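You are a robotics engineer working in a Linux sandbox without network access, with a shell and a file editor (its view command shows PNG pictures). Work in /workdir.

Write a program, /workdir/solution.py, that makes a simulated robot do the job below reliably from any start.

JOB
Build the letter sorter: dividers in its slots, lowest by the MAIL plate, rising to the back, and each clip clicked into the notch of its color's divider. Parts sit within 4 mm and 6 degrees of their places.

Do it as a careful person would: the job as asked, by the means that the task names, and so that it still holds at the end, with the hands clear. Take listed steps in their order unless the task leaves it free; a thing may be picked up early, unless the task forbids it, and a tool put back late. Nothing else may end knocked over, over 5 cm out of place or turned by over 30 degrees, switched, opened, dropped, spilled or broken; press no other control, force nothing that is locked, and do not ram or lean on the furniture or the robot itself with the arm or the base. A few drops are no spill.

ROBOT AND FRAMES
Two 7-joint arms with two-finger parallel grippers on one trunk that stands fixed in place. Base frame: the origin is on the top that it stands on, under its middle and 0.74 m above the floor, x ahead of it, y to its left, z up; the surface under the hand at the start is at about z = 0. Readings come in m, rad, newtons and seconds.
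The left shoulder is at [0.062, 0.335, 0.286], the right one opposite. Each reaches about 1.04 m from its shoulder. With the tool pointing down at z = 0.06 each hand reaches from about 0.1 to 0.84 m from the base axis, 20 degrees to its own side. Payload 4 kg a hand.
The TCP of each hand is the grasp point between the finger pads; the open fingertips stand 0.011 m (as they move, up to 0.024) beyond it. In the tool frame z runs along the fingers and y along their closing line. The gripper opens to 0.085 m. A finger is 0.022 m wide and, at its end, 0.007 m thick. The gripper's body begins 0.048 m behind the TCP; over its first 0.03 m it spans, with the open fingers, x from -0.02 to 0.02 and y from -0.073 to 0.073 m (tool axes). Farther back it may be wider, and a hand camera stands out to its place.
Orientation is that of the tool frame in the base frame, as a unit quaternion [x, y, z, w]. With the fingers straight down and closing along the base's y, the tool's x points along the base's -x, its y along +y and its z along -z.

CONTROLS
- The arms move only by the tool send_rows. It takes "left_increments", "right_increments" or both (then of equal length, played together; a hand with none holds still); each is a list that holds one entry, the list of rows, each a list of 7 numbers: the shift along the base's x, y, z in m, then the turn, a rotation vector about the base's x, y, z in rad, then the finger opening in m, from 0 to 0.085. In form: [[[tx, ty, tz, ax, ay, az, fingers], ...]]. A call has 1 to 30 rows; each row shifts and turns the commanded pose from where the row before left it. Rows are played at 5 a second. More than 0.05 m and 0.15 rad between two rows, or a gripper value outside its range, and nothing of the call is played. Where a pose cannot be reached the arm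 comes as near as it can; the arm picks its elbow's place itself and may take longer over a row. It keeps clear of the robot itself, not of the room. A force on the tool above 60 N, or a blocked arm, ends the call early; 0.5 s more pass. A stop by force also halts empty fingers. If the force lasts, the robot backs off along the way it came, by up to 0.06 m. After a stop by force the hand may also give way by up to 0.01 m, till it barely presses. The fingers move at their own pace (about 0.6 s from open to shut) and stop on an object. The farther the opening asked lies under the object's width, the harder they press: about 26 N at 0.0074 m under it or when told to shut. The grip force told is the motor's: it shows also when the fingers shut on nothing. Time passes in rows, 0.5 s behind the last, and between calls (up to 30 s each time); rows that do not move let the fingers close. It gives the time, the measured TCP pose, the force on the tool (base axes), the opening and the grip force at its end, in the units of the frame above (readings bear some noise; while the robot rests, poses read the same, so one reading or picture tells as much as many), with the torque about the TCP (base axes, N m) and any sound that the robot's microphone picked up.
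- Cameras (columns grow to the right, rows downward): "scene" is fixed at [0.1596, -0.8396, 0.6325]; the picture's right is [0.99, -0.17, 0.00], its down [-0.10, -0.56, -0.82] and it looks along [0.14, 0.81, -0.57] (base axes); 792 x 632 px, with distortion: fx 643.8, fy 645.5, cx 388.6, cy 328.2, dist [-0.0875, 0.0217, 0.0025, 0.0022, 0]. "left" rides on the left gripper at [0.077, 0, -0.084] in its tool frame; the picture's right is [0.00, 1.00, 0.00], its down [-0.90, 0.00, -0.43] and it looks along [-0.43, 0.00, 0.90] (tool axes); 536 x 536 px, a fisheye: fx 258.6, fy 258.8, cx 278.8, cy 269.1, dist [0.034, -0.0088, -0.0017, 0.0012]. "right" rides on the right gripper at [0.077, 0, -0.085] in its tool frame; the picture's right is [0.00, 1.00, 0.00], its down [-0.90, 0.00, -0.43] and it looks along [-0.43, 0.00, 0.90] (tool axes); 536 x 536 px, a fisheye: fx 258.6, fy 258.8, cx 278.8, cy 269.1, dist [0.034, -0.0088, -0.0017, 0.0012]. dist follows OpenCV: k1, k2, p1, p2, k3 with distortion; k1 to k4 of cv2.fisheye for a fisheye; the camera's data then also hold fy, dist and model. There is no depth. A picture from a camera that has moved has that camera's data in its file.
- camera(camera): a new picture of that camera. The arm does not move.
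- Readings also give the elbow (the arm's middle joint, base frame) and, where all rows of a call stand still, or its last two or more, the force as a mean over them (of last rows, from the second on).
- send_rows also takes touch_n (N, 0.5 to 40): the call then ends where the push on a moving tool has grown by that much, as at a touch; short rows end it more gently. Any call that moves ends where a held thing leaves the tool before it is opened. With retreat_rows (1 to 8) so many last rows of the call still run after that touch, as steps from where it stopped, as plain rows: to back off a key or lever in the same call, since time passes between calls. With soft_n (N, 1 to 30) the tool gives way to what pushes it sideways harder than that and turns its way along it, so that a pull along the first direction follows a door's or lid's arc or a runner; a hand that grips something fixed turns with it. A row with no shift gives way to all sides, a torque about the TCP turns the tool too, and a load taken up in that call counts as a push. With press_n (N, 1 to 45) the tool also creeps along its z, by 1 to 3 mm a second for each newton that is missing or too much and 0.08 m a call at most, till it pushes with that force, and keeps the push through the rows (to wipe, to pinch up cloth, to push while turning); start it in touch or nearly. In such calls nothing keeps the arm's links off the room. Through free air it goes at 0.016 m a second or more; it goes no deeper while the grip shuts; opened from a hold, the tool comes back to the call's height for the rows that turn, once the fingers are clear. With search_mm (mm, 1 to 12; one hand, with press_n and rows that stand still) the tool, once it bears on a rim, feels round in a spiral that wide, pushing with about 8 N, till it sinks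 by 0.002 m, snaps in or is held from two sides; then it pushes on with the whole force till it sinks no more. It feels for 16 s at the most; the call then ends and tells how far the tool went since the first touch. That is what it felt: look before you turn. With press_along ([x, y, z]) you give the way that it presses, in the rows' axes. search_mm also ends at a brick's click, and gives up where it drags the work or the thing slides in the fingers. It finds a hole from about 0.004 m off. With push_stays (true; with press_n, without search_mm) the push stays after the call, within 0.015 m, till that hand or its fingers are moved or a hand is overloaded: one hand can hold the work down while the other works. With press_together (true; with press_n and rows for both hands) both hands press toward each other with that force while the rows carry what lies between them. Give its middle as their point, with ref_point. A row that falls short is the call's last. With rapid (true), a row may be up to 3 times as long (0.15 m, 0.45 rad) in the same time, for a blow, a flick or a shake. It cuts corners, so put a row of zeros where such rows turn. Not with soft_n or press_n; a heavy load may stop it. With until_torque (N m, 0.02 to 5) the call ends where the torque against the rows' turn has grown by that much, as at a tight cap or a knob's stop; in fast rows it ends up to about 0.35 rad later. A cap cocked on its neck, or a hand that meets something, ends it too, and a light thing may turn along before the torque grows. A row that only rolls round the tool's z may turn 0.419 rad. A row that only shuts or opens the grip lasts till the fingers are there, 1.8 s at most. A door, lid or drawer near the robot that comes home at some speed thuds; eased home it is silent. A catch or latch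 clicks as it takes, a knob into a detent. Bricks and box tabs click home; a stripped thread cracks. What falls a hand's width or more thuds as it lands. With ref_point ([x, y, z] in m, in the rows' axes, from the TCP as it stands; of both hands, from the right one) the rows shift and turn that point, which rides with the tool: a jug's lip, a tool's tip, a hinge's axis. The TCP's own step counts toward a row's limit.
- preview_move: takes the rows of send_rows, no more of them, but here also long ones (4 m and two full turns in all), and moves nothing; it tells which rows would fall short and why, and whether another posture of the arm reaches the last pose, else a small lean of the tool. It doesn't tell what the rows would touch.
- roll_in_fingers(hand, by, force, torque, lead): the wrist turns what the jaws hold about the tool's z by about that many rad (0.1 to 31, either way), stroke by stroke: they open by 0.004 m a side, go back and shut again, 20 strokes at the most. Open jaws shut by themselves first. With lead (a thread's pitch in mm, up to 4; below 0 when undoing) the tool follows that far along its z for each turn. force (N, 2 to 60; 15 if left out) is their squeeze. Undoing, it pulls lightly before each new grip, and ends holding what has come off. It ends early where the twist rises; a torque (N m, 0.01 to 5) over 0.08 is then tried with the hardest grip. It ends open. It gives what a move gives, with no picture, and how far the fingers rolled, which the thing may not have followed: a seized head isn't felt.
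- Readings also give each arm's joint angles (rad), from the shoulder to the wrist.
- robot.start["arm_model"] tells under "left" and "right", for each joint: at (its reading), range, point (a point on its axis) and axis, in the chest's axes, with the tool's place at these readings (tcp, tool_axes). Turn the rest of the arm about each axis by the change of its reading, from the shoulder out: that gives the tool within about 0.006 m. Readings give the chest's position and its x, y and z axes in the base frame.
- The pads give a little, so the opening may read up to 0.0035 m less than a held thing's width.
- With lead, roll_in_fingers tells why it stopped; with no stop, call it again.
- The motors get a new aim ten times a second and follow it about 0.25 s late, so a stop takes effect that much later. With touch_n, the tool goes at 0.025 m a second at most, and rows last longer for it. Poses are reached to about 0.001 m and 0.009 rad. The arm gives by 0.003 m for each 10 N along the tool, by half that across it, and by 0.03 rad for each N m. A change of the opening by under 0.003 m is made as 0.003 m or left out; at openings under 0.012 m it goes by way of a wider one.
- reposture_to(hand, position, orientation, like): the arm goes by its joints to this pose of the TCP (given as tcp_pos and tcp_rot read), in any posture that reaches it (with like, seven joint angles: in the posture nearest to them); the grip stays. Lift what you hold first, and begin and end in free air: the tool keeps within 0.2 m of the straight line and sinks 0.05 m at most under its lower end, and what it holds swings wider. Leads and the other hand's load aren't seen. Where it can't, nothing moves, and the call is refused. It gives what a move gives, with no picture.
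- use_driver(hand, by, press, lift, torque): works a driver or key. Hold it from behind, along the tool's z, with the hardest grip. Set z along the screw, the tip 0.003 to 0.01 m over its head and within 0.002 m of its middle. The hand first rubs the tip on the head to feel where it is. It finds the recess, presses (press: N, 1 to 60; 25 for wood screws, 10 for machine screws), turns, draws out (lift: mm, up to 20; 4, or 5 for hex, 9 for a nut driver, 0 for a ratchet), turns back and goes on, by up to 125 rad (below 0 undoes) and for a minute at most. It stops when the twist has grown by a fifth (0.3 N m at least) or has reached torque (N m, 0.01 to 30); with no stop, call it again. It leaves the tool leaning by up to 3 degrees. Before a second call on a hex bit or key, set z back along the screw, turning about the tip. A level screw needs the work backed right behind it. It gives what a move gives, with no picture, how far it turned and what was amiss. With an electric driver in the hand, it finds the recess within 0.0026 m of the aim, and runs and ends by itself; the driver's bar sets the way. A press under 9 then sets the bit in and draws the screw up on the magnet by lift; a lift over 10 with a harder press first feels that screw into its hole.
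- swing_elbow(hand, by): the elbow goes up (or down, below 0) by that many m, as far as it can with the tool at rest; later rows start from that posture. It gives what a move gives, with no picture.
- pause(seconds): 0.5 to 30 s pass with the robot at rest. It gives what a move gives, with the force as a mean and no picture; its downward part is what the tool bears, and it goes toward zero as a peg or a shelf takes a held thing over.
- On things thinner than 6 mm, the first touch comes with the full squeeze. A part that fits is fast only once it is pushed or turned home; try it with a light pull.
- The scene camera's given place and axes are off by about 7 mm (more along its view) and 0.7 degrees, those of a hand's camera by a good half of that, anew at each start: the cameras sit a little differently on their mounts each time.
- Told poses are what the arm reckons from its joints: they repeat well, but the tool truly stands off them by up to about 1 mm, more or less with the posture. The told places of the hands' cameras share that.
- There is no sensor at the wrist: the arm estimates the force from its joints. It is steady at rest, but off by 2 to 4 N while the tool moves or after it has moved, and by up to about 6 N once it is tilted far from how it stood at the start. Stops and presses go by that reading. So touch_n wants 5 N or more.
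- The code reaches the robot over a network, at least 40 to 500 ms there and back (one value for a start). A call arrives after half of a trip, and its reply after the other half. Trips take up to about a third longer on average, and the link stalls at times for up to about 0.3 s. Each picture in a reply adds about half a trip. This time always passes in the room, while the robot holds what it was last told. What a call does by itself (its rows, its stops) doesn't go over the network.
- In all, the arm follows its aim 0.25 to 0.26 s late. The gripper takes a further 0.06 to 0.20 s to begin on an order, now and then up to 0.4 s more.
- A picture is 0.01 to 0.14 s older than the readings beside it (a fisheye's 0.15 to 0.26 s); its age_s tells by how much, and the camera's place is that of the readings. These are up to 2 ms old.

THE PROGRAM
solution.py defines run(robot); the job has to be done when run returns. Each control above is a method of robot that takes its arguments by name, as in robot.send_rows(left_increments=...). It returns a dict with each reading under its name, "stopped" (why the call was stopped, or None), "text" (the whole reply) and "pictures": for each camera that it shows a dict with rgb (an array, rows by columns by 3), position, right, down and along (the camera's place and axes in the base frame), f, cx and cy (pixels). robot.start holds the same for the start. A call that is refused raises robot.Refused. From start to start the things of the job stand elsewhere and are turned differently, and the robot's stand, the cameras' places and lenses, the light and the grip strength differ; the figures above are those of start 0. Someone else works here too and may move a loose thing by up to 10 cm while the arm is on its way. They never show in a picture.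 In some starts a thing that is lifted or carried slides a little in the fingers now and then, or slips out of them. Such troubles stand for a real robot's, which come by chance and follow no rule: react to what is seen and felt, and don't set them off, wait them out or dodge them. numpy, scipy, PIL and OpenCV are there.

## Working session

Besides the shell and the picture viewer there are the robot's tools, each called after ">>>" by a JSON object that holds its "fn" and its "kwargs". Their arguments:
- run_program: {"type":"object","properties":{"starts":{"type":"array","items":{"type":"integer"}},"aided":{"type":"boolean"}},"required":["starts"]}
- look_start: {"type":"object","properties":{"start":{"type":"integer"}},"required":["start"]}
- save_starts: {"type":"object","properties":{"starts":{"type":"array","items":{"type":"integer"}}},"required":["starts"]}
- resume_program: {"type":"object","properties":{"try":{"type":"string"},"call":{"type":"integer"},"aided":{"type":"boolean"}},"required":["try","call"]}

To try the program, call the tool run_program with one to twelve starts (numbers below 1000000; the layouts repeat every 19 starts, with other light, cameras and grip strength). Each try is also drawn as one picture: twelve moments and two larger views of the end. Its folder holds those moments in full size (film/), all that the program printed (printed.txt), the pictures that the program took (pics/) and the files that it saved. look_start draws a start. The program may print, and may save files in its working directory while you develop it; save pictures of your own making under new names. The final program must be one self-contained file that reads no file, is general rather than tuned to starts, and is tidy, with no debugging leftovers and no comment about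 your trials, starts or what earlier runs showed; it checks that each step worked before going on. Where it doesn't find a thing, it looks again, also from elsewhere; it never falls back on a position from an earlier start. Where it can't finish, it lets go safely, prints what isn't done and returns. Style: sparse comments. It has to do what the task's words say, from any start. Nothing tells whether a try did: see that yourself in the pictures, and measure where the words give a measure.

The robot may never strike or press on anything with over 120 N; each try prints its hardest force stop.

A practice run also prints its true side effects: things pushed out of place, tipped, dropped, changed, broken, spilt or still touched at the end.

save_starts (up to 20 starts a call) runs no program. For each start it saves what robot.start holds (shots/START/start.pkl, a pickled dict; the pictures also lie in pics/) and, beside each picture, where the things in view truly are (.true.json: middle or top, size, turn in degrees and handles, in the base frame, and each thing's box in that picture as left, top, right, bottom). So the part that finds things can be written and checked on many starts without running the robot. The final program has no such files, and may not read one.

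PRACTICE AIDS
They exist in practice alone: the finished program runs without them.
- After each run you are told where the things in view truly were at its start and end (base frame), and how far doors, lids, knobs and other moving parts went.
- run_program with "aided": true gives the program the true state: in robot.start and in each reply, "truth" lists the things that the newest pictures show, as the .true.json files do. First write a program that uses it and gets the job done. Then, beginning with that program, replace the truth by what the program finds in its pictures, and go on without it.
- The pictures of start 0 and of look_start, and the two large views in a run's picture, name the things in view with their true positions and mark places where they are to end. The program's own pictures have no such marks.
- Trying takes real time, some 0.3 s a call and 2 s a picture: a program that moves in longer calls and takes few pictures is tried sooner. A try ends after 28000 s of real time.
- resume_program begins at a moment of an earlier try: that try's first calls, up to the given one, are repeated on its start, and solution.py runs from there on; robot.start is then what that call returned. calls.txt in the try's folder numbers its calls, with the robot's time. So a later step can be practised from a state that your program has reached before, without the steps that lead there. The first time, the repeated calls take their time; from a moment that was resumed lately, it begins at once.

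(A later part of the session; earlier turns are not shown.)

```bash
cd /workdir; cat dev/build.sh; cat dev/tail.py; wc -l src/*; cat src/1_core.py src/2_view.py
```

```text
#!/bin/bash
cd /workdir
if [ "$1" = final ]; then cat src/*.py > solution.py; else cat src/*.py dev/tail.py > solution.py; fi
[ -n "$2" ] && echo "$2" >> solution.py
python -c "import runpy; runpy.run_path('solution.py')" && wc -l solution.py


# ---- development logging
import pickle, time, traceback, os
np.set_printoptions(precision=2, suppress=True, linewidth=200)
LOG = []
def six(p): return np.r_[p[:3,3]*1000,np.degrees(Rotation.from_matrix(p[:3,:3]).as_rotvec())]
_vi = View.__init__
def _view_init(self, picture, hand):
    _vi(self, picture, hand); self.n = len(LOG)
    LOG.append(dict(pic=picture, hand=hand.name, reply={k: v for k, v in hand.cell.reply.items() if k not in ('pictures','text','truth')}, corr=hand.correction.copy(), mounts=list(hand.mounts)))
View.__init__ = _view_init
FITS = []
def state(p): return (type(p).__name__, getattr(p,'color',None), getattr(p,'height',None), p.pose.copy(), [c.name for c in p.carried])
_fit = fit
QUIET = [0]
def fit(views, parts, scene, free, reach=10, paints=None):
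    before = [p.pose.copy() for p in parts]
    rec = dict(views=[v.n for v in views], parts=[state(p) for p in parts], scene=[state(p) for p in scene], corr={v.hand.name: v.hand.correction.copy() for v in views})
    r = _fit(views, parts, scene, free, reach, paints)
    if not QUIET[0]:
        rec['after'] = [state(p) for p in parts]; rec['offsets']=[v.offset.copy() for v in views]; FITS.append(rec)
        print('      fit#%d' % (len(FITS)-1), [v.n for v in views], '; '.join('%s %.2f %s' % (p.name, s, np.round(six(inverse(b) @ p.pose),1).tolist()) for p, s, b in zip(parts, r, before)))
    return r
def wrap(cls, name, quiet=False, show=None):
    f = getattr(cls, name)
    def g(self, *a, **k):
        cell = self if isinstance(self, Cell) else self.cell
        t0, c0 = cell.reply['t'], time.process_time()
        if show is None: print('%6.0f %s %s' % (t0, name, ' '.join(getattr(x, 'name', '') for x in a if hasattr(x, 'name'))))
        QUIET[0] += quiet
        try: r = f(self, *a, **k)
        finally: QUIET[0] -= quiet
        if show: show(self, a, r, time.process_time() - c0)
        return r
    setattr(cls, name, g)
def show_survey(c, a, r, cpu):
    print('%6.0f surveyed cpu %.0f views..%d' % (c.reply['t'], cpu, len(LOG)-1), 'corr', [np.round(six(h.correction),1).tolist() for h in c.hands])
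    for p in c.parts(): print('       ', p.name, getattr(p,'height',''), np.round(p.pose[:3,3]*1000,1), 'yaw %.1f' % heading(p.pose), 'up', p.pose[2,:3], [x.name for x in p.carried])
def show_plans(s, a, r, cpu):
    print('       plans %d cpu %.1f' % (len(r), cpu), [(round(p.cost,2), p.hand.name, np.round(six(p.grasp.pose)[:3]).tolist(), round(float(np.degrees(np.arccos(-(s.part.pose@p.grasp.pose)[2,2]))))), np.round(p.goal[:3,3],2).tolist()) for p in r[:1]])
def show_feel(h, a, r, cpu): print('       feel %.1f of %.1f' % (r*1000, a[0]*1000), h.reading('wrist_force'), 'snap' if h.snapped else '')
def show_settle(h, a, r, cpu): print('       settle', np.round(six(inverse(a[0]) @ h.pose),1).tolist())
def show_look(h, a, r, cpu):
    if r is None: print('       no look', h.name, np.round(a[0],2))
def show_press(h, a, r, cpu): print('       press', h.snapped, h.reading('wrist_force'))
def show_grip(h, a, r, cpu): print('       grip', h.name, h.width, h.reading('gripper_force'), h.reading('wrist_force'))
def show_travel(h, a, r, cpu):
    if not r: print('       no travel', h.name, np.round(h.q,2), np.round(a[0],2))
def show_reposture(h, a, r, cpu):
    if not r: print('       refused', h.name, np.round(a[0],2))
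    elif np.abs(h.q-a[0]).max()>0.15: print('       other posture', h.name, np.round(a[0],2), h.q)
def show_reach(h, a, r, cpu):
    if not r: print('       cannot reach')
for n in ('seat_divider','mount_clip','click_on','push_home','set_down','back_off','follow_sorter','bring'): wrap(Cell, n)
wrap(Cell, 'survey', True, show_survey)
wrap(Planner, 'plans', False, show_plans)
for n, s in dict(feel_down=show_feel, settle=show_settle, look=show_look, press=show_press, grip=show_grip, travel=show_travel, reposture=show_reposture, can_reach=show_reach).items(): wrap(Hand, n, False, s)
_run = run
def run(robot):
    try: _run(robot)
    finally:
        pickle.dump(dict(start={k: v for k, v in robot.start.items() if k != 'text'}, views=LOG, fits=FITS), open('log.pkl', 'wb'))
        print('cpu', time.process_time())
  205 src/1_core.py
  119 src/2_view.py
  214 src/3_parts.py
  202 src/4_find.py
  309 src/5_hand.py
  109 src/6_grasps.py
  317 src/7_job.py
 1475 total
"""Builds the letter sorter: dividers into the base by height, then each clip onto its divider."""
import itertools
from collections import namedtuple

import cv2
import numpy as np
from scipy import ndimage
from scipy.spatial.transform import Rotation

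X, Y, Z = np.eye(3)
DOWN = np.diag([-1.0, 1.0, -1.0, 1.0])
COLORS = ("red", "yellow", "green", "blue")
# Hue range in degrees, and the saturation from which a pixel counts fully.
PAINTS = {"red": (-36, 6, 0.7), "yellow": (-96, -75, 0.7), "green": (-165, -98, 0.4), "blue": (75, 150, 0.35),
          "wood": (-76, -58, 0.35), "brown": (-49, -12, 0.2), "brass": (-95, -62, 0.4)}

BASE_SIZE = np.array([0.190, 0.122, 0.024])
SLOT_PLACES = (-0.042, -0.014, 0.014, 0.042)
SLOT_SIZE = (0.1215, 0.0055)
DIVIDER_HEIGHTS = (0.065, 0.081, 0.097, 0.113)
DIVIDER_LENGTH, DIVIDER_THICKNESS = 0.170, 0.004
FOOT_HEIGHT = 0.007
TONGUE_LENGTH, TONGUE_HEIGHT = 0.120, 0.015
NOTCH_LENGTH, NOTCH_DEPTH = 0.041, 0.006
STRIPE_SIZE, STRIPE_PLACE, STRIPE_DROP = (0.047, 0.011), 0.0505, 0.0095
CLIP_SIZE = np.array([0.040, 0.014, 0.025])
CHANNEL_WIDTH, CHANNEL_DEPTH = 0.005, 0.012

OPEN = 0.085
FINGER_WIDTH = 0.022
SPARE = 0.014
SAFE_HEIGHT = 0.155
FOUND = 0.35
EDGE_NOISE = 1.5


class Trouble(Exception):
    """A step did not work out; the caller may look again and retry."""


class Lost(Trouble):
    """The sorter is not where it was."""


# ---------------------------------------------------------------- geometry

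def frame(rotation=np.eye(3), position=(0, 0, 0)):
    pose = np.eye(4)
    pose[:3, :3], pose[:3, 3] = rotation, position
    return pose


def shift(*vector):
    return frame(position=np.ravel(vector))


def turn(axis, degrees):
    return frame(Rotation.from_rotvec(np.radians(degrees) * np.asarray(axis, float)).as_matrix())


def twist(six):
    return frame(Rotation.from_rotvec(six[3:]).as_matrix(), six[:3])


def carry(pose, points):
    return np.asarray(points) @ pose[:3, :3].T + pose[:3, 3]


def placed(pose, balls):
    return np.c_[carry(pose, balls[:, :3]), balls[:, 3]]


def squared(pose):
    return frame(Rotation.from_matrix(pose[:3, :3]).as_matrix(), pose[:3, 3])


def unit(vectors):
    return vectors / (np.linalg.norm(vectors, axis=-1, keepdims=True) + 1e-12)


def heading(pose):
    return np.degrees(np.arctan2(pose[1, 0], pose[0, 0]))


def level(pose, height):
    return shift(*pose[:2, 3], height) @ turn(Z, heading(pose))


def rotation_between(a, b):
    return Rotation.from_matrix(b[:3, :3] @ a[:3, :3].T).as_rotvec()


def distance(a, b):
    return np.linalg.norm(a[:3, 3] - b[:3, 3])


inverse = np.linalg.inv


def box_gaps(boxes, points):
    """Signed distance from each point to the nearest box; a box is (pose, size)."""
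    gaps = np.full(points.shape[:-1], np.inf)
    for pose, size in boxes:
        over = np.abs((points - pose[:3, 3]) @ pose[:3, :3]) - np.asarray(size) / 2
        gaps = np.minimum(gaps, np.linalg.norm(np.maximum(over, 0), axis=-1) + np.minimum(over.max(-1), 0))
    return gaps


def ball_gaps(centers, radii, others):
    """Smallest gap between each set of balls (sets x balls x 3) and fixed balls (rows of x, y, z, r)."""
    squares = (centers ** 2).sum(-1)[..., None] - 2 * centers @ others[:, :3].T + (others[:, :3] ** 2).sum(-1)
    return (np.sqrt(np.maximum(squares, 0)) - others[:, 3] - radii[:, None]).min((-1, -2))


# ---------------------------------------------------------------- the robot's shape

def fingertip(opening):
    """How far the fingertips stand beyond the TCP."""
    return np.sqrt(0.0575 ** 2 - (opening / 2 - 0.0055) ** 2) - 0.033


def gripper_balls(opening):
    """Balls (x, y, z, r in the tool frame) that cover the gripper."""
    tip, half = fingertip(opening), opening / 2
    swing = 0.68 - 0.8 * opening / OPEN
    inner, outer = np.array([half + 0.0077, tip - 0.0445]), np.array([half + 0.0257, tip - 0.051])
    crank = np.array([0.0306 + 0.0317 * np.cos(swing), 0.0317 * np.sin(swing) - 0.0835])
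    finger = [(x, half + 0.0035, tip - 0.0035 - 0.0065 * k, 0.0036) for x in (-0.008, 0, 0.008) for k in range(6)]
    finger += [(0, half + 0.007, tip - back, 0.007) for back in (0.014, 0.024, 0.034)]
    for a, b, width, count in ((inner, outer, 0.008, 3), (outer, crank, 0.007, 5), (inner, (0.013, -0.078), 0.012, 5)):
        finger += [(x, *point, 0.0075) for point in np.linspace(a, b, count) for x in (-width, width)]
    finger += [(0, 0.018, -0.078, 0.021), (-0.044, 0.009, -0.106, 0.021), (-0.044, 0.009, -0.124, 0.021),
               (0.057, 0.03, -0.152, 0.02)]
    middle = [(0, 0, -0.108, 0.04), (0, 0, -0.14, 0.042), (0.057, 0, -0.152, 0.02), (0.084, 0, -0.098, 0.02)]
    return np.vstack([finger, np.array(finger) * (1, -1, 1, 1), middle])


HULL = np.array([(0, side * y, z, radius) for side in (-1, 1)
                 for y, z, radius in ((0.02, 0.005, 0.022), (0.04, -0.035, 0.03), (0.04, -0.07, 0.032))]
                + [(0, 0, -0.108, 0.045), (0, 0, -0.14, 0.045), (-0.044, 0, -0.115, 0.035), (0.084, 0, -0.098, 0.022),
                   (0.057, 0.02, -0.152, 0.03), (0.057, -0.02, -0.152, 0.03)])
TRUNK = np.array([(0, 0, z, 0.035) for z in np.arange(0.1, 1.2, 0.04)]
                 + [(x, 0, 0.05, 0.055) for x in (-0.04, 0, 0.03)])
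SIDE_ROOM = 0.62


class Arm:
    """Kinematics of one arm."""

    LINKS = ((0, 1, 4, 0.052), (1, 3, 10, 0.058), (3, 5, 8, 0.05), (5, 6, 5, 0.044))

    def __init__(self, model, chest):
        self.at = np.array(model["at"])
        self.low, self.high = np.array(model["range"]).T
        self.points = np.array(model["point"]) + chest
        self.axes = unit(np.array(model["axis"]))
        self.tool = frame(Rotation.from_matrix(np.array(model["tool_axes"]).T).as_matrix(),
                          np.array(model["tcp"]) + chest)
        self.pedestal = np.array([(*self.points[0, :2], z, 0.05) for z in np.arange(0.02, 0.3, 0.03)])
        self.radii = np.concatenate([[radius] * count for _, _, count, radius in self.LINKS])

    def forward(self, q):
        """Joint points, joint axes and tool poses for rows of joint angles."""
        q = np.atleast_2d(q)
        moved = np.tile(np.eye(4), (len(q), 1, 1))
        points, axes = [], []
        for point, axis, angle in zip(self.points, self.axes, (q - self.at).T):
            points.append(moved[:, :3, :3] @ point + moved[:, :3, 3])
            axes.append(moved[:, :3, :3] @ axis)
            moved[:, :3, :3] = moved[:, :3, :3] @ Rotation.from_rotvec(angle[:, None] * axis).as_matrix()
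            moved[:, :3, 3] = points[-1] - moved[:, :3, :3] @ point
        return np.stack(points, 1), np.stack(axes, 1), moved @ self.tool

    def solve(self, poses, q, steps=22):
        """Joint angles near q that reach the poses, and which of them do."""
        q = np.array(q, float)
        for _ in range(steps):
            points, axes, tools = self.forward(q)
            turns = Rotation.from_matrix(poses[:, :3, :3] @ tools[:, :3, :3].transpose(0, 2, 1)).as_rotvec()
            error = np.hstack([poses[:, :3, 3] - tools[:, :3, 3], 0.3 * turns])
            jacobian = np.concatenate([np.cross(axes, tools[:, None, :3, 3] - points), 0.3 * axes], 2)
            normal = jacobian.transpose(0, 2, 1) @ jacobian + 1e-4 * np.eye(6)
            step = (jacobian @ np.linalg.solve(normal, error[..., None]))[..., 0]
            q += step / np.maximum(1, 2 * np.abs(step).max(1, keepdims=True))
            q[:, ::2] = (q[:, ::2] + np.pi) % (2 * np.pi) - np.pi
            q[:, 1::2] = np.clip(q[:, 1::2], self.low[1::2], self.high[1::2])
        return q, np.linalg.norm(error, axis=1) < 5e-4

    def seeds(self, poses):
        """Elbow-up guesses with the elbow swung by several amounts: poses x swings x 7."""
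        wrist = poses[:, :3, 3] - 0.31 * poses[:, :3, 2] - self.points[1]
        bearing = np.arctan2(wrist[:, 1], wrist[:, 0]) * np.sign(self.axes[0, 2])
        return np.array([[(angle + 0.6 * swing, 0.5, swing, 1.6, -0.5 * swing, 1.1, 0)
                          for swing in (-1.2, -0.6, 0, 0.6, 1.2)] for angle in bearing])

    def link_centers(self, points):
        return np.concatenate([np.linspace(points[:, a], points[:, b], count, axis=1)
                               for a, b, count, _ in self.LINKS], 1)

    def strain(self, q):
        """A cost for postures near a joint's end, near a singularity or with the elbow far out."""
        slack = np.minimum(q - self.low, self.high - q)
        cost = (np.clip(1 - slack / 0.3, 0, None) ** 2).sum(1) + 0.15 * np.abs(q[:, 2])
        cost += np.clip(1 - np.abs(q[:, 5]) / 0.4, 0, None) + np.clip(1 - q[:, 3] / 0.6, 0, None)
        return np.where((slack.min(1) > 0.05) & (q[:, 3] > 0.25), cost, np.inf)


# ---------------------------------------------------------------- pictures

def camera_pose(picture):
    axes = np.column_stack([picture["right"], picture["down"], picture["along"]])
    return frame(Rotation.from_matrix(axes).as_matrix(), picture["position"])


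def behind_balls(eye, points, balls):
    rays = points - eye
    centers = balls[:, :3] - eye
    along = unit(rays) @ centers.T
    aside = (centers ** 2).sum(1) - along ** 2
    nearer = along < np.linalg.norm(rays, axis=1, keepdims=True)
    return ((aside < (balls[:, 3] + 0.001) ** 2) & (along > 0.02) & nearer).any(1)


def first_hits(eye, points, boxes):
    """The box that each ray from the eye through a point meets first, or -1."""
    poses, halves = np.array([pose for pose, _ in boxes]), np.array([size for _, size in boxes])[:, None] / 2
    start = (eye - poses[:, None, :3, 3]) @ poses[:, :3, :3]
    rays = (points - eye) @ poses[:, :3, :3] + 1e-12
    near, far = (-halves - start) / rays, (halves - start) / rays
    enter, leave = np.minimum(near, far).max(2), np.maximum(near, far).min(2)
    enter[(enter > leave) | (enter < 0)] = np.inf
    return np.where(np.isfinite(enter.min(0)), enter.argmin(0), -1)


def likeness(rgb, paint):
    """How much each pixel looks like the paint; for a slot, how dark it is."""
    if paint == "slot":
        return -np.log(rgb.mean(-1) + 0.03)
    lowest, highest, saturation = PAINTS[paint]
    red, green, blue = np.moveaxis(np.log(rgb + 0.03), -1, 0)
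    hue = np.degrees(np.arctan2(blue - green, red - green))
    within = np.clip(np.minimum(hue - lowest, highest - hue) / 4 + 0.5, 0, 1)
    return within * np.clip(2 * np.hypot(red - green, blue - green) / saturation - 1, 0, 1)


class View:
    """A picture of a hand's fisheye camera, balanced so that the desk is white."""

    def __init__(self, picture, hand):
        self.hand = hand
        self.told = camera_pose(picture)
        self.offset = np.eye(4)
        self.focal = np.array([picture["f"], picture["fy"]])
        self.center = np.array([picture["cx"], picture["cy"]])
        self.distortion = np.r_[picture["dist"][::-1], 1.0]
        self.rgb = picture["rgb"].astype(np.float32)
        self.rgb /= self.white()
        self.opening = hand.width
        self.robot = np.vstack([TRUNK, hand.arm_balls()[:-9], hand.other.arm_balls(),
                                placed(hand.other.pose, gripper_balls(hand.other.width))])
        self.cover, self.maps = None, {}

    def white(self):
        pixels = self.rgb[::4, ::4].reshape(-1, 3)
        pale = pixels[pixels.min(1) > 0.72 * pixels.max(1)]
        bright = pale[pale.sum(1) > 0.7 * np.percentile(pale.sum(1), 90)]
        return np.median(bright, 0)

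    @property
    def pose(self):
        return self.told @ self.offset @ self.hand.correction

    @property
    def tool(self):
        return self.told @ self.offset @ inverse(self.hand.mount)

    @property
    def eye(self):
        return self.pose[:3, 3]

    def nudge(self, motion):
        self.offset = self.offset @ motion

    def project(self, points):
        pose = self.pose
        local = (points - pose[:3, 3]) @ pose[:3, :3]
        radius = np.hypot(local[..., 0], local[..., 1]) + 1e-12
        angle = np.arctan2(radius, local[..., 2])
        scale = angle * np.polyval(self.distortion, angle ** 2) / radius
        return local[..., :2] * scale[..., None] * self.focal + self.center

    def sample(self, pixels, image=None):
        pixels = pixels.astype(np.float32)
        return cv2.remap(self.rgb if image is None else image, pixels[..., 0], pixels[..., 1], cv2.INTER_LINEAR)

    def likeness(self, paint):
        if paint not in self.maps:
            self.maps[paint] = likeness(self.rgb, paint).astype(np.float32)
        return self.maps[paint]

    def in_picture(self, pixels):
        inside = (pixels > 4).all(-1) & (pixels < np.array(self.rgb.shape[1::-1]) - 5).all(-1)
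        return inside & (np.linalg.norm((pixels - self.center) / self.focal, axis=-1) < 1.08)

    def sees(self, points):
        own = carry(inverse(self.tool), np.vstack([self.eye, points]))
        hidden = behind_balls(own[0], own[1:], gripper_balls(self.opening)) | behind_balls(self.eye, points, self.robot)
        return self.in_picture(self.project(points)) & ~hidden

    def open_pixels(self):
        """1 where the picture shows the room rather than the robot."""
        if self.cover is None:
            rows, columns = np.indices(self.rgb.shape[:2])
            self.cover = self.in_picture(np.dstack([columns, rows])).astype(np.float32)
            balls = np.vstack([placed(self.tool, gripper_balls(self.opening)), self.robot])
            ranges = np.linalg.norm(balls[:, :3] - self.eye, axis=1)
            ahead = (balls[:, :3] - self.eye) @ self.pose[:3, 2] > 0.25 * ranges
            circle = np.exp(1j * np.linspace(0, 2 * np.pi, 12, endpoint=False))
            for ball in balls[ahead & (ranges > 1.8 * balls[:, 3])]:
                a = unit(np.cross(ball[:3] - self.eye, self.pose[:3, 0]))
                b = unit(np.cross(ball[:3] - self.eye, a))
                rim = ball[:3] + (ball[3] + 0.003) * (np.outer(circle.real, a) + np.outer(circle.imag, b))
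                cv2.fillConvexPoly(self.cover, self.project(rim).astype(np.int32), 0)
        return self.cover
```

```bash
cd /workdir; cat src/3_parts.py src/4_find.py
```

```text
# ---------------------------------------------------------------- the parts

class Part:
    """A rigid thing made of painted blocks (center, size, paint)."""

    def __init__(self, name, pose, blocks, spacing):
        self.name, self.pose, self.blocks = name, pose, blocks
        self.carried = []
        rows = []
        for index, (center, size, _) in enumerate(blocks):
            for axis, a, b in itertools.product(range(3), (-0.5, 0.5), (-0.5, 0.5)):
                count = int(size[axis] / spacing)
                for share in (np.arange(count) + 0.5) / max(count, 1) - 0.5:
                    rows.append((*(center + np.roll((share, a, b), axis) * size), axis, index))
        rows = np.array(rows)
        self.edges = rows[self.is_sharp(rows[:, :3])]
        corners = np.array([center + sign * np.array(size) / 2 for center, size, _ in blocks for sign in (-1, 1)])
        self.middle, self.size = (corners.max(0) + corners.min(0)) / 2, np.ptp(corners, axis=0)

    def is_sharp(self, points):
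        return np.ones(len(points), bool)

    def family(self):
        return [self] + [member for part in self.carried for member in part.family()]

    def put(self, pose):
        """Move to a pose, along with all that it carries."""
        moved = pose @ inverse(self.pose)
        for member in self.family():
            member.pose = squared(moved @ member.pose)

    def nudge(self, motion):
        self.put(self.pose @ motion)

    def seats(self, carrier):
        """The two poses, half a turn apart, in which it sits on its carrier."""
        return np.array([carrier.pose @ self.place() @ turn(Z, spin) for spin in (0, 180)])

    def seat(self, carrier):
        return max(self.seats(carrier), key=lambda pose: pose[:3, 0] @ self.pose[:3, 0])

    def is_home(self, carrier):
        seat = self.seat(carrier)
        return distance(self.pose, seat) < 0.003 and np.linalg.norm(rotation_between(self.pose, seat)) < 0.07

    def box(self):
        return self.pose @ shift(self.middle), self.size

    def corners(self):
        return carry(self.pose, self.middle + self.size * list(itertools.product((-0.5, 0.5), repeat=3)))

    def balls(self, hold):
        """Balls in the tool frame that stand for the part while it is held."""
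        radius = self.size.min() / 2
        spans = [np.linspace(radius - side / 2, side / 2 - radius, int(side / 0.02) + 2) for side in self.size]
        centers = np.unique(list(itertools.product(*spans)), axis=0) + self.middle
        return np.c_[carry(hold, centers), np.full(len(centers), radius)]


class Base(Part):
    """The origin is under its middle, x runs along the slots, and the MAIL plate faces -y."""

    def __init__(self, pose):
        top = BASE_SIZE[2]
        slots = [((0, y, top), (*SLOT_SIZE, 2e-5), "slot") for y in SLOT_PLACES]
        super().__init__("base", pose, [((0, 0, top / 2), BASE_SIZE, "brown"), *slots], 0.0027)

    def take(self, divider):
        self.carried.append(divider)
        self.edges = self.edges[self.edges[:, 4] != 1 + DIVIDER_HEIGHTS.index(divider.height)]


class Divider(Part):
    """The origin is in the middle of its top line, x runs along it and z points up."""

    def __init__(self, color, height, pose):
        self.color, self.height = color, height
        ear, board = (DIVIDER_LENGTH - NOTCH_LENGTH) / 2, height - TONGUE_HEIGHT - NOTCH_DEPTH
        blocks = [((0, 0, -NOTCH_DEPTH - board / 2), (DIVIDER_LENGTH, DIVIDER_THICKNESS, board), "wood"),
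                  ((0, 0, TONGUE_HEIGHT / 2 - height), (TONGUE_LENGTH, DIVIDER_THICKNESS, TONGUE_HEIGHT), "wood")]
        for side in (-1, 1):
            blocks.append(((side * (NOTCH_LENGTH + ear) / 2, 0, -NOTCH_DEPTH / 2),
                           (ear, DIVIDER_THICKNESS, NOTCH_DEPTH), "wood"))
            blocks.append(((side * STRIPE_PLACE, 0, -STRIPE_DROP),
                           (STRIPE_SIZE[0], DIVIDER_THICKNESS + 2e-5, STRIPE_SIZE[1]), color))
        super().__init__(f"{color} divider", pose, blocks, 0.003)

    def is_sharp(self, points):
        return (DIVIDER_LENGTH / 2 - np.abs(points[:, 0]) > 0.008) | (points[:, 2] < -0.008)

    def place(self):
        """Where it belongs, in the base's frame."""
        return shift(0, SLOT_PLACES[DIVIDER_HEIGHTS.index(self.height)], BASE_SIZE[2] - TONGUE_HEIGHT + self.height)


class Clip(Part):
    """The origin is in its middle, x runs along the channel and z points to the closed side."""

    def __init__(self, color, pose):
        self.color = color
        length, width, height = CLIP_SIZE
        wall = (width - CHANNEL_WIDTH) / 2
        blocks = [((0, 0, CHANNEL_DEPTH / 2), (length, width, height - CHANNEL_DEPTH), color)]
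        blocks += [((0, side * (width - wall) / 2, (CHANNEL_DEPTH - height) / 2), (length, wall, CHANNEL_DEPTH), color)
                   for side in (-1, 1)]
        super().__init__(f"{color} clip", pose, blocks, 0.0015)

    def place(self):
        """Where it belongs, in its divider's frame."""
        return shift(0, 0, CLIP_SIZE[2] / 2 - NOTCH_DEPTH - CHANNEL_DEPTH)

    @property
    def stands(self):
        return self.pose[2, 2] > 0.7


# ---------------------------------------------------------------- fitting parts to pictures

class Outline:
    """The points of a part's painted edges that a view should show."""

    def __init__(self, view, part, scene, paints):
        self.view, self.part = view, part
        scene = [part] + [other for other in scene if other is not part]
        boxes = [(item.pose @ shift(center), size) for item in scene for center, size, _ in item.blocks]
        painted = np.array([paint for item in scene for *_, paint in item.blocks] + ["room"])
        edges = part.edges[np.isin(painted[part.edges[:, 4].astype(int)], paints or painted)]
        self.local, self.axis, self.block = edges[:, :3], edges[:, 3].astype(int), edges[:, 4].astype(int)
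        points, _, normals = self.geometry()
        inner, outer = (first_hits(view.eye, points + side * 1e-4 * normals, boxes) for side in (-1, 1))
        keep = (inner == self.block) & (painted[outer] != painted[self.block])
        keep &= (painted[self.block] != "wood") | ~np.isin(outer, np.flatnonzero(painted[:len(part.blocks)] != "wood"))
        keep[keep] = view.sees(points[keep])
        self.local, self.axis, self.block = self.local[keep], self.axis[keep], self.block[keep]
        self.paints = painted[self.block]

    def geometry(self):
        """The points, their edges' directions, and the outward directions across the line of sight."""
        pose = self.part.pose
        points, along = carry(pose, self.local), pose[:3, :3].T[self.axis]
        centers = carry(pose, [center for center, *_ in self.part.blocks])[self.block]
        normals = unit(np.cross(points - self.view.eye, along))
        return points, along, normals * np.sign((normals * (points - centers)).sum(1, keepdims=True))

    def measure(self, reach):
        """Search across each edge for the paint's border, up to `reach` pixels away."""
        self.points, along, self.normals = self.geometry()
        rays = self.points - self.view.eye
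        self.pixel = np.linalg.norm(rays, axis=1) / self.view.focal.mean()
        steps = np.arange(-reach - 2, reach + 2.1, 0.5)
        line = self.points[:, None] + (self.pixel[:, None] * steps)[..., None] * self.normals[:, None]
        beside = (self.pixel[:, None] * np.cross(self.normals, unit(rays)))[:, None]
        rgb = np.mean([self.view.sample(self.view.project(line + k * beside)) for k in (-0.8, 0, 0.8)], 0)
        like = np.zeros(rgb.shape[:2])
        for paint in set(self.paints):
            like[self.paints == paint] = likeness(rgb[self.paints == paint], paint)
        border = np.clip(like[:, :-8] - like[:, 8:], 0, 1)
        slope = np.linalg.norm(rgb[:, 2:] - rgb[:, :-2], axis=2)
        best = (border * slope[:, 3:-3] * np.exp(-0.5 * (steps[4:-4] / reach) ** 2)).argmax(1)
        rows = np.arange(len(best))
        before, peak, after = (slope[rows, best + k] for k in (2, 3, 4))
        self.miss = steps[best + 4] + np.clip(0.25 * (after - before) / np.maximum(2 * peak - before - after, 1e-6),
                                              -0.5, 0.5)
        self.strength = border[rows, best] * np.where(self.paints == "brown", 0.3, 1)
        self.found = border[rows, best] > 0.25

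    def jacobian(self, owner):
        if isinstance(owner, Part) and self.part in owner.family():
            pose, sign = owner.pose, 1
        elif owner is self.view or owner is self.view.hand:
            pose, sign = self.view.pose, -1
        else:
            return np.zeros((len(self.points), 6))
        normals = self.normals @ pose[:3, :3]
        return sign * np.hstack([normals, np.cross(carry(inverse(pose), self.points), normals)]) / self.pixel[:, None]


def leeway(millimeters, degrees):
    return np.r_[np.ones(3) * millimeters / 1000, np.ones(3) * np.radians(degrees)] + 1e-6


def fit(views, parts, scene, free, reach=10, paints=None):
    """Move the owners in `free` (parts, views or hands, each within its leeway) till the parts match the views.

    Returns for each part the share of its outline that was found in place."""
    weights = 1 / np.concatenate(list(free.values())) ** 2
    moved = np.zeros(len(weights))
    for stage, reach in enumerate((reach, reach, reach / 2, reach / 2, 3, 2, 2)):
        if stage in (0, 2, 5):
            outlines = [Outline(view, part, scene, paints) for view in views for part in parts
                        if view.in_picture(view.project(part.corners())).any()]
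            outlines = [outline for outline in outlines if len(outline.local)]
        if not outlines:
            break
        for outline in outlines:
            outline.measure(np.ceil(reach))
        miss = np.concatenate([outline.miss for outline in outlines])
        strength = np.concatenate([outline.strength * outline.found for outline in outlines])
        jacobian = np.block([[outline.jacobian(owner) for owner in free] for outline in outlines])
        step = np.zeros(len(weights))
        for scale in (reach, reach / 2, reach / 4, reach / 4):
            weighted = jacobian.T * strength / (1 + ((miss - jacobian @ step) / scale) ** 2) ** 2 / EDGE_NOISE ** 2
            step = np.linalg.solve(weighted @ jacobian + np.diag(weights), weighted @ miss - weights * moved)
        moved += step
        for owner, six in zip(free, step.reshape(-1, 6)):
            owner.nudge(twist(six))
    shares = []
    for part in parts:
        hits = [hit for outline in outlines if outline.part is part
                for hit in outline.found & (np.abs(outline.miss) < 1.5)]
        shares.append(sum(hits) / (len(hits) + 10))
    return shares


# ---------------------------------------------------------------- finding things on the desk

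class Grid:
    """Cells over the part of the desk that the hands reach."""

    LOW, HIGH = np.array([-0.04, -0.68]), np.array([0.64, 0.62])

    def __init__(self, step):
        self.step = step
        self.xy = np.dstack(np.meshgrid(*(np.arange(a, b, step) for a, b in zip(self.LOW, self.HIGH)), indexing="ij"))

    def layers(self, views, images, height):
        """What each view's image holds for the cells at that height, and whether the view shows them."""
        points = np.dstack([self.xy, np.full(self.xy.shape[:2], height)])
        pixels = [view.project(points) for view in views]
        values = [view.sample(at, image) for view, at, image in zip(views, pixels, images)]
        return np.array(values), np.array([view.sample(at, view.open_pixels()) > 0.99 for view, at in zip(views, pixels)])

    def index(self, xy):
        index = np.rint((xy - self.LOW) / self.step).astype(int).clip(0, np.array(self.xy.shape[:2]) - 1)
        return index[..., 0], index[..., 1]


def matches(views, paint, height, marks, count):
    """Level poses at which rectangles (x of the middle, length, width) best match the paint, best first."""
    grid = Grid(0.002)
    values, shown = grid.layers(views, [view.likeness(paint) for view in views], height)
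    evidence = ((values * shown).sum(0) / (shown.sum(0) + 0.5)).astype(np.float32)
    radius = max(abs(x) + np.hypot(length, width) / 2 for x, length, width in marks) + 0.01
    span = np.arange(-int(radius / grid.step), int(radius / grid.step) + 1) * grid.step
    offsets = np.dstack(np.meshgrid(span, span, indexing="ij"))
    yaws, scores = np.arange(0, 180, np.degrees(0.005 / radius)), []
    for yaw in yaws:
        local = offsets @ turn(Z, yaw)[:2, :2]
        outside = np.min([(np.abs(local - (x, 0)) - (length / 2, width / 2)).max(2) for x, length, width in marks], 0)
        inside, around = np.clip(0.5 - outside / grid.step, 0, 1), np.abs(outside - 0.006) < 0.003
        scores.append(cv2.filter2D(evidence, -1, (inside / inside.sum() - around / around.sum()).astype(np.float32)))
    best, angles = np.max(scores, 0), yaws[np.argmax(scores, 0)]
    peaks = map(tuple, np.argwhere((best == ndimage.maximum_filter(best, 21)) & (best > 0.08)))
    return [shift(*grid.xy[cell], height) @ turn(Z, angles[cell])
            for cell in sorted(peaks, key=lambda cell: -best[cell])[:count]]


def best_fitting(views, guesses, scene, room, reach=6):
    """The guess that fits the views best, and the share of its outline that was found."""
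    shares = [fit(views, [part], scene, {part: room(part)}, reach)[0] for part in guesses]
    return (guesses[np.argmax(shares)], max(shares)) if shares else (None, 0)


def on_desk(part):
    """The leeway of a part that rests on a level surface."""
    up = np.abs(part.pose[2, :3]).round()
    return leeway(10 - 9 * up, 0.3 + 10 * up)


def find_base(views, dividers):
    """The base, by its own color or under one of the dividers; its front may still face either way."""
    poses = [level(pose, 0) for pose in matches(views, "brown", BASE_SIZE[2], [(0, *BASE_SIZE[:2])], 1)]
    poses += [level(divider.pose @ turn(Z, spin) @ inverse(divider.place()), 0)
              for divider in dividers[:1] for spin in (0, 180)]
    base, share = best_fitting(views, [Base(pose) for pose in poses], dividers, on_desk, 8)
    return base if share > 0.2 else None


def find_dividers(views):
    """The dividers that stand upright, lowest first; each height is given to one color only."""
    stripes = [(side * STRIPE_PLACE, STRIPE_SIZE[0], 0.005) for side in (-1, 1)]
    options = {}
    for color, height in itertools.product(COLORS, DIVIDER_HEIGHTS):
        guesses = [Divider(color, height, pose @ shift(0, 0, STRIPE_DROP))
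                   for pose in matches(views, color, FOOT_HEIGHT + height - STRIPE_DROP, stripes, 1)]
        options[color, height] = best_fitting(views, guesses, [], lambda _: leeway((10, 10, 1), (0.3, 0.5, 5)))
    order = max(itertools.permutations(COLORS),
                key=lambda colors: sum(options[key][1] ** 2 for key in zip(colors, DIVIDER_HEIGHTS)))
    return [options[key][0] for key in zip(order, DIVIDER_HEIGHTS) if options[key][1] > FOUND]


def find_clip(views, color, scene):
    """A clip that lies or stands on the desk or on a low thing."""
    length, width, height = CLIP_SIZE
    for floor in (0, 0.021):
        poses = [pose @ shift(0, 0, -width / 2) @ turn(X, 90)
                 for pose in matches(views, color, floor + width, [(0, length, height)], 2)]
        poses += [pose @ shift(0, 0, -height / 2)
                  for pose in matches(views, color, floor + height, [(0, length, width)], 2)]
        clip, share = best_fitting(views, [Clip(color, pose) for pose in poses], scene, on_desk)
        if share > 0.6:
            if not clip.stands and sum(label_side(view, clip, scene) for view in views) < 0:
                clip.nudge(turn(Y, 180))
            return clip
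    return None


def face_colors(view, face, xs, zs, scene=()):
    """The colors on a grid of points in a pose's xz plane; None unless the view shows them."""
    points = carry(face, [[(x, 0, z) for x in xs] for z in zs])
    flat = points.reshape(-1, 3)
    hidden = ~view.sees(flat) | np.array([first_hits(view.eye, flat, [part.box()]) >= 0 for part in scene]).any(0)
    return view.sample(view.project(points)) if hidden.mean() < 0.1 else None


def label_side(view, clip, scene=()):
    """Positive where a lying clip's print is nearer to its +z side, as it is when that side is the closed one."""
    face = clip.pose @ shift(0, np.sign(clip.pose[2, 1]) * CLIP_SIZE[1] / 2, 0)
    rgb = face_colors(view, face, np.linspace(-0.014, 0.014, 29), np.linspace(-0.008, 0.008, 16), scene)
    if rgb is None:
        return 0.0
    busy = np.abs(np.diff(rgb.mean(2), axis=1)).mean(1)
    return (busy[8:].sum() - busy[:8].sum()) / busy.sum() * unit(view.eye - face[:3, 3])[2] ** 4


def plate_vote(view, pose):
    """Above 0 where the view shows brass on the -y side of a base at that pose, below 0 where it shows none."""
    face = pose @ shift(0, -BASE_SIZE[1] / 2, BASE_SIZE[2] / 2)
    rgb = face_colors(view, face, np.linspace(-0.022, 0.022, 23), np.linspace(-0.005, 0.005, 5))
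    facing = unit(view.eye - face[:3, 3]) @ -face[:3, 1] > 0.15
    return likeness(rgb, "brass").mean() - 0.25 if facing and rgb is not None else 0.0


class Clutter:
    """Everything on the desk that is not a part: how high it stands, and where the desk is bare."""

    def __init__(self, views, parts):
        self.grid = grid = Grid(0.005)
        images = [self.marked(view, parts) for view in views]
        values, shown = grid.layers(views, images, 0.01)
        shown &= values[..., 3] < 1.01
        seen, plain = shown.sum(0), ((values[..., 3] > 0.5) & shown).sum(0)
        flat = self.agreeing(values, shown) >= np.clip(seen // 2, 1, 2)
        tall = np.zeros(seen.shape)
        for height in np.arange(0.04, SAFE_HEIGHT, 0.0075):
            tall[self.solid(views, images, flat, height)] = height + 0.005
        for part in parts:
            tall[box_gaps([part.box()], np.dstack([grid.xy, np.full(seen.shape, part.box()[0][2, 3])])) < 0.02] = 0
        labels, _ = ndimage.label(tall, np.ones((3, 3)))
        tall[np.bincount(labels.ravel())[labels] < 10] = 0
        low = ndimage.binary_opening(plain < 0.25 * seen, np.ones((2, 2)))
        self.heights = np.maximum(0.025 * low, ndimage.grey_dilation(ndimage.grey_closing(tall, 5), 3))
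        levels = np.arange(0, 0.3, grid.step)
        empty = levels >= self.heights[..., None]
        self.field = grid.step * (ndimage.distance_transform_edt(empty) - ndimage.distance_transform_edt(~empty))
        gray = (values[..., :3].mean(-1) / [[[np.median(value[mask][:, :3])]] for value, mask in zip(values, shown)])
        edges = np.array([ndimage.gaussian_gradient_magnitude(layer, 0.7) > 0.02 for layer in gray])
        bare = (seen >= 2) & (plain > 0.5 * seen) & ((edges & shown).sum(0) < 0.6 * seen) & (self.heights == 0)
        self.bare = grid.step * ndimage.distance_transform_edt(bare)

    @staticmethod
    def marked(view, parts):
        """The picture with a fourth layer: 1 where it is as plain as the desk, 2 where it shows a part."""
        rgb = cv2.GaussianBlur(view.rgb, (0, 0), 1.2)
        plain = (rgb.min(2) > 0.4) & (rgb.min(2) > 0.68 * rgb.max(2))
        known = np.zeros(plain.shape, np.float32)
        for part in parts:
            if (unit(part.corners() - view.eye) @ view.pose[:3, 2]).min() > 0.1:
                cv2.fillConvexPoly(known, cv2.convexHull(view.project(part.corners()).astype(np.int32)), 2)
        plain = cv2.erode(plain.astype(np.float32), np.ones((5, 5)))
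        return np.dstack([rgb, np.maximum(plain, cv2.dilate(known, np.ones((9, 9))))])

    @staticmethod
    def agreeing(values, shown):
        """For each view and cell, how many other views show nearly the same color there."""
        logs = np.log(values[..., :3] + 0.05)
        count = np.zeros(shown.shape, int)
        for a, b in itertools.combinations(range(len(logs)), 2):
            both = np.nonzero(shown[a] & shown[b])
            apart = logs[a][both] - logs[b][both]
            brighter = apart.mean(1)
            same = (np.abs(brighter) < 0.4) & (np.abs(apart - brighter[:, None]).max(1) < 0.12)
            count[a][both] += same
            count[b][both] += same
        return count

    def solid(self, views, images, flat, height):
        """The cells at that height where the views agree on a color that nothing flat accounts for."""
        grid = self.grid
        values, shown = grid.layers(views, images, height)
        shown &= ~((values[..., 3] > 0.5) & shown).any(0)
        votes = 0
        for view, explained, agreed in zip(views, flat, self.agreeing(values, shown)):
            ground = view.eye[:2] + (grid.xy - view.eye[:2]) * (view.eye[2] - 0.01) / (view.eye[2] - height)
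            inside = ((ground > grid.LOW) & (ground < grid.HIGH)).all(2)
            votes += inside & ~explained[grid.index(ground)] & (agreed > 0)
        return (votes >= 2) & (votes > 0.5 * shown.sum(0))

    def gaps(self, points):
        index = np.moveaxis((points - (*self.grid.LOW, 0)) / self.grid.step, -1, 0)
        return ndimage.map_coordinates(self.field, index, order=1, mode="nearest") - self.grid.step / 2

    def spots(self, near, parts, count):
        """Bare places on the desk with room around them, the handiest first."""
        points = np.dstack([self.grid.xy, np.full(self.bare.shape, 0.01)])
        room = np.minimum(self.bare, box_gaps([part.box() for part in parts], points))
        above = np.minimum(self.gaps(points + 0.08 * Z), box_gaps([part.box() for part in parts], points + 0.08 * Z))
        score = 3 * np.minimum(room, 0.06) + np.minimum(above, 0.12) - 0.4 * np.linalg.norm(points - near, axis=2)
        score[(room < 0.033) | (points[..., 0] < 0.16) | (np.abs(points[..., 1]) > 0.5)] = -np.inf
        spots = []
        while len(spots) < count and np.isfinite(score.max()):
            spots.append(self.grid.xy[np.unravel_index(score.argmax(), score.shape)])
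            score[np.linalg.norm(self.grid.xy - spots[-1], axis=2) < 0.04] = -np.inf
        return spots
```

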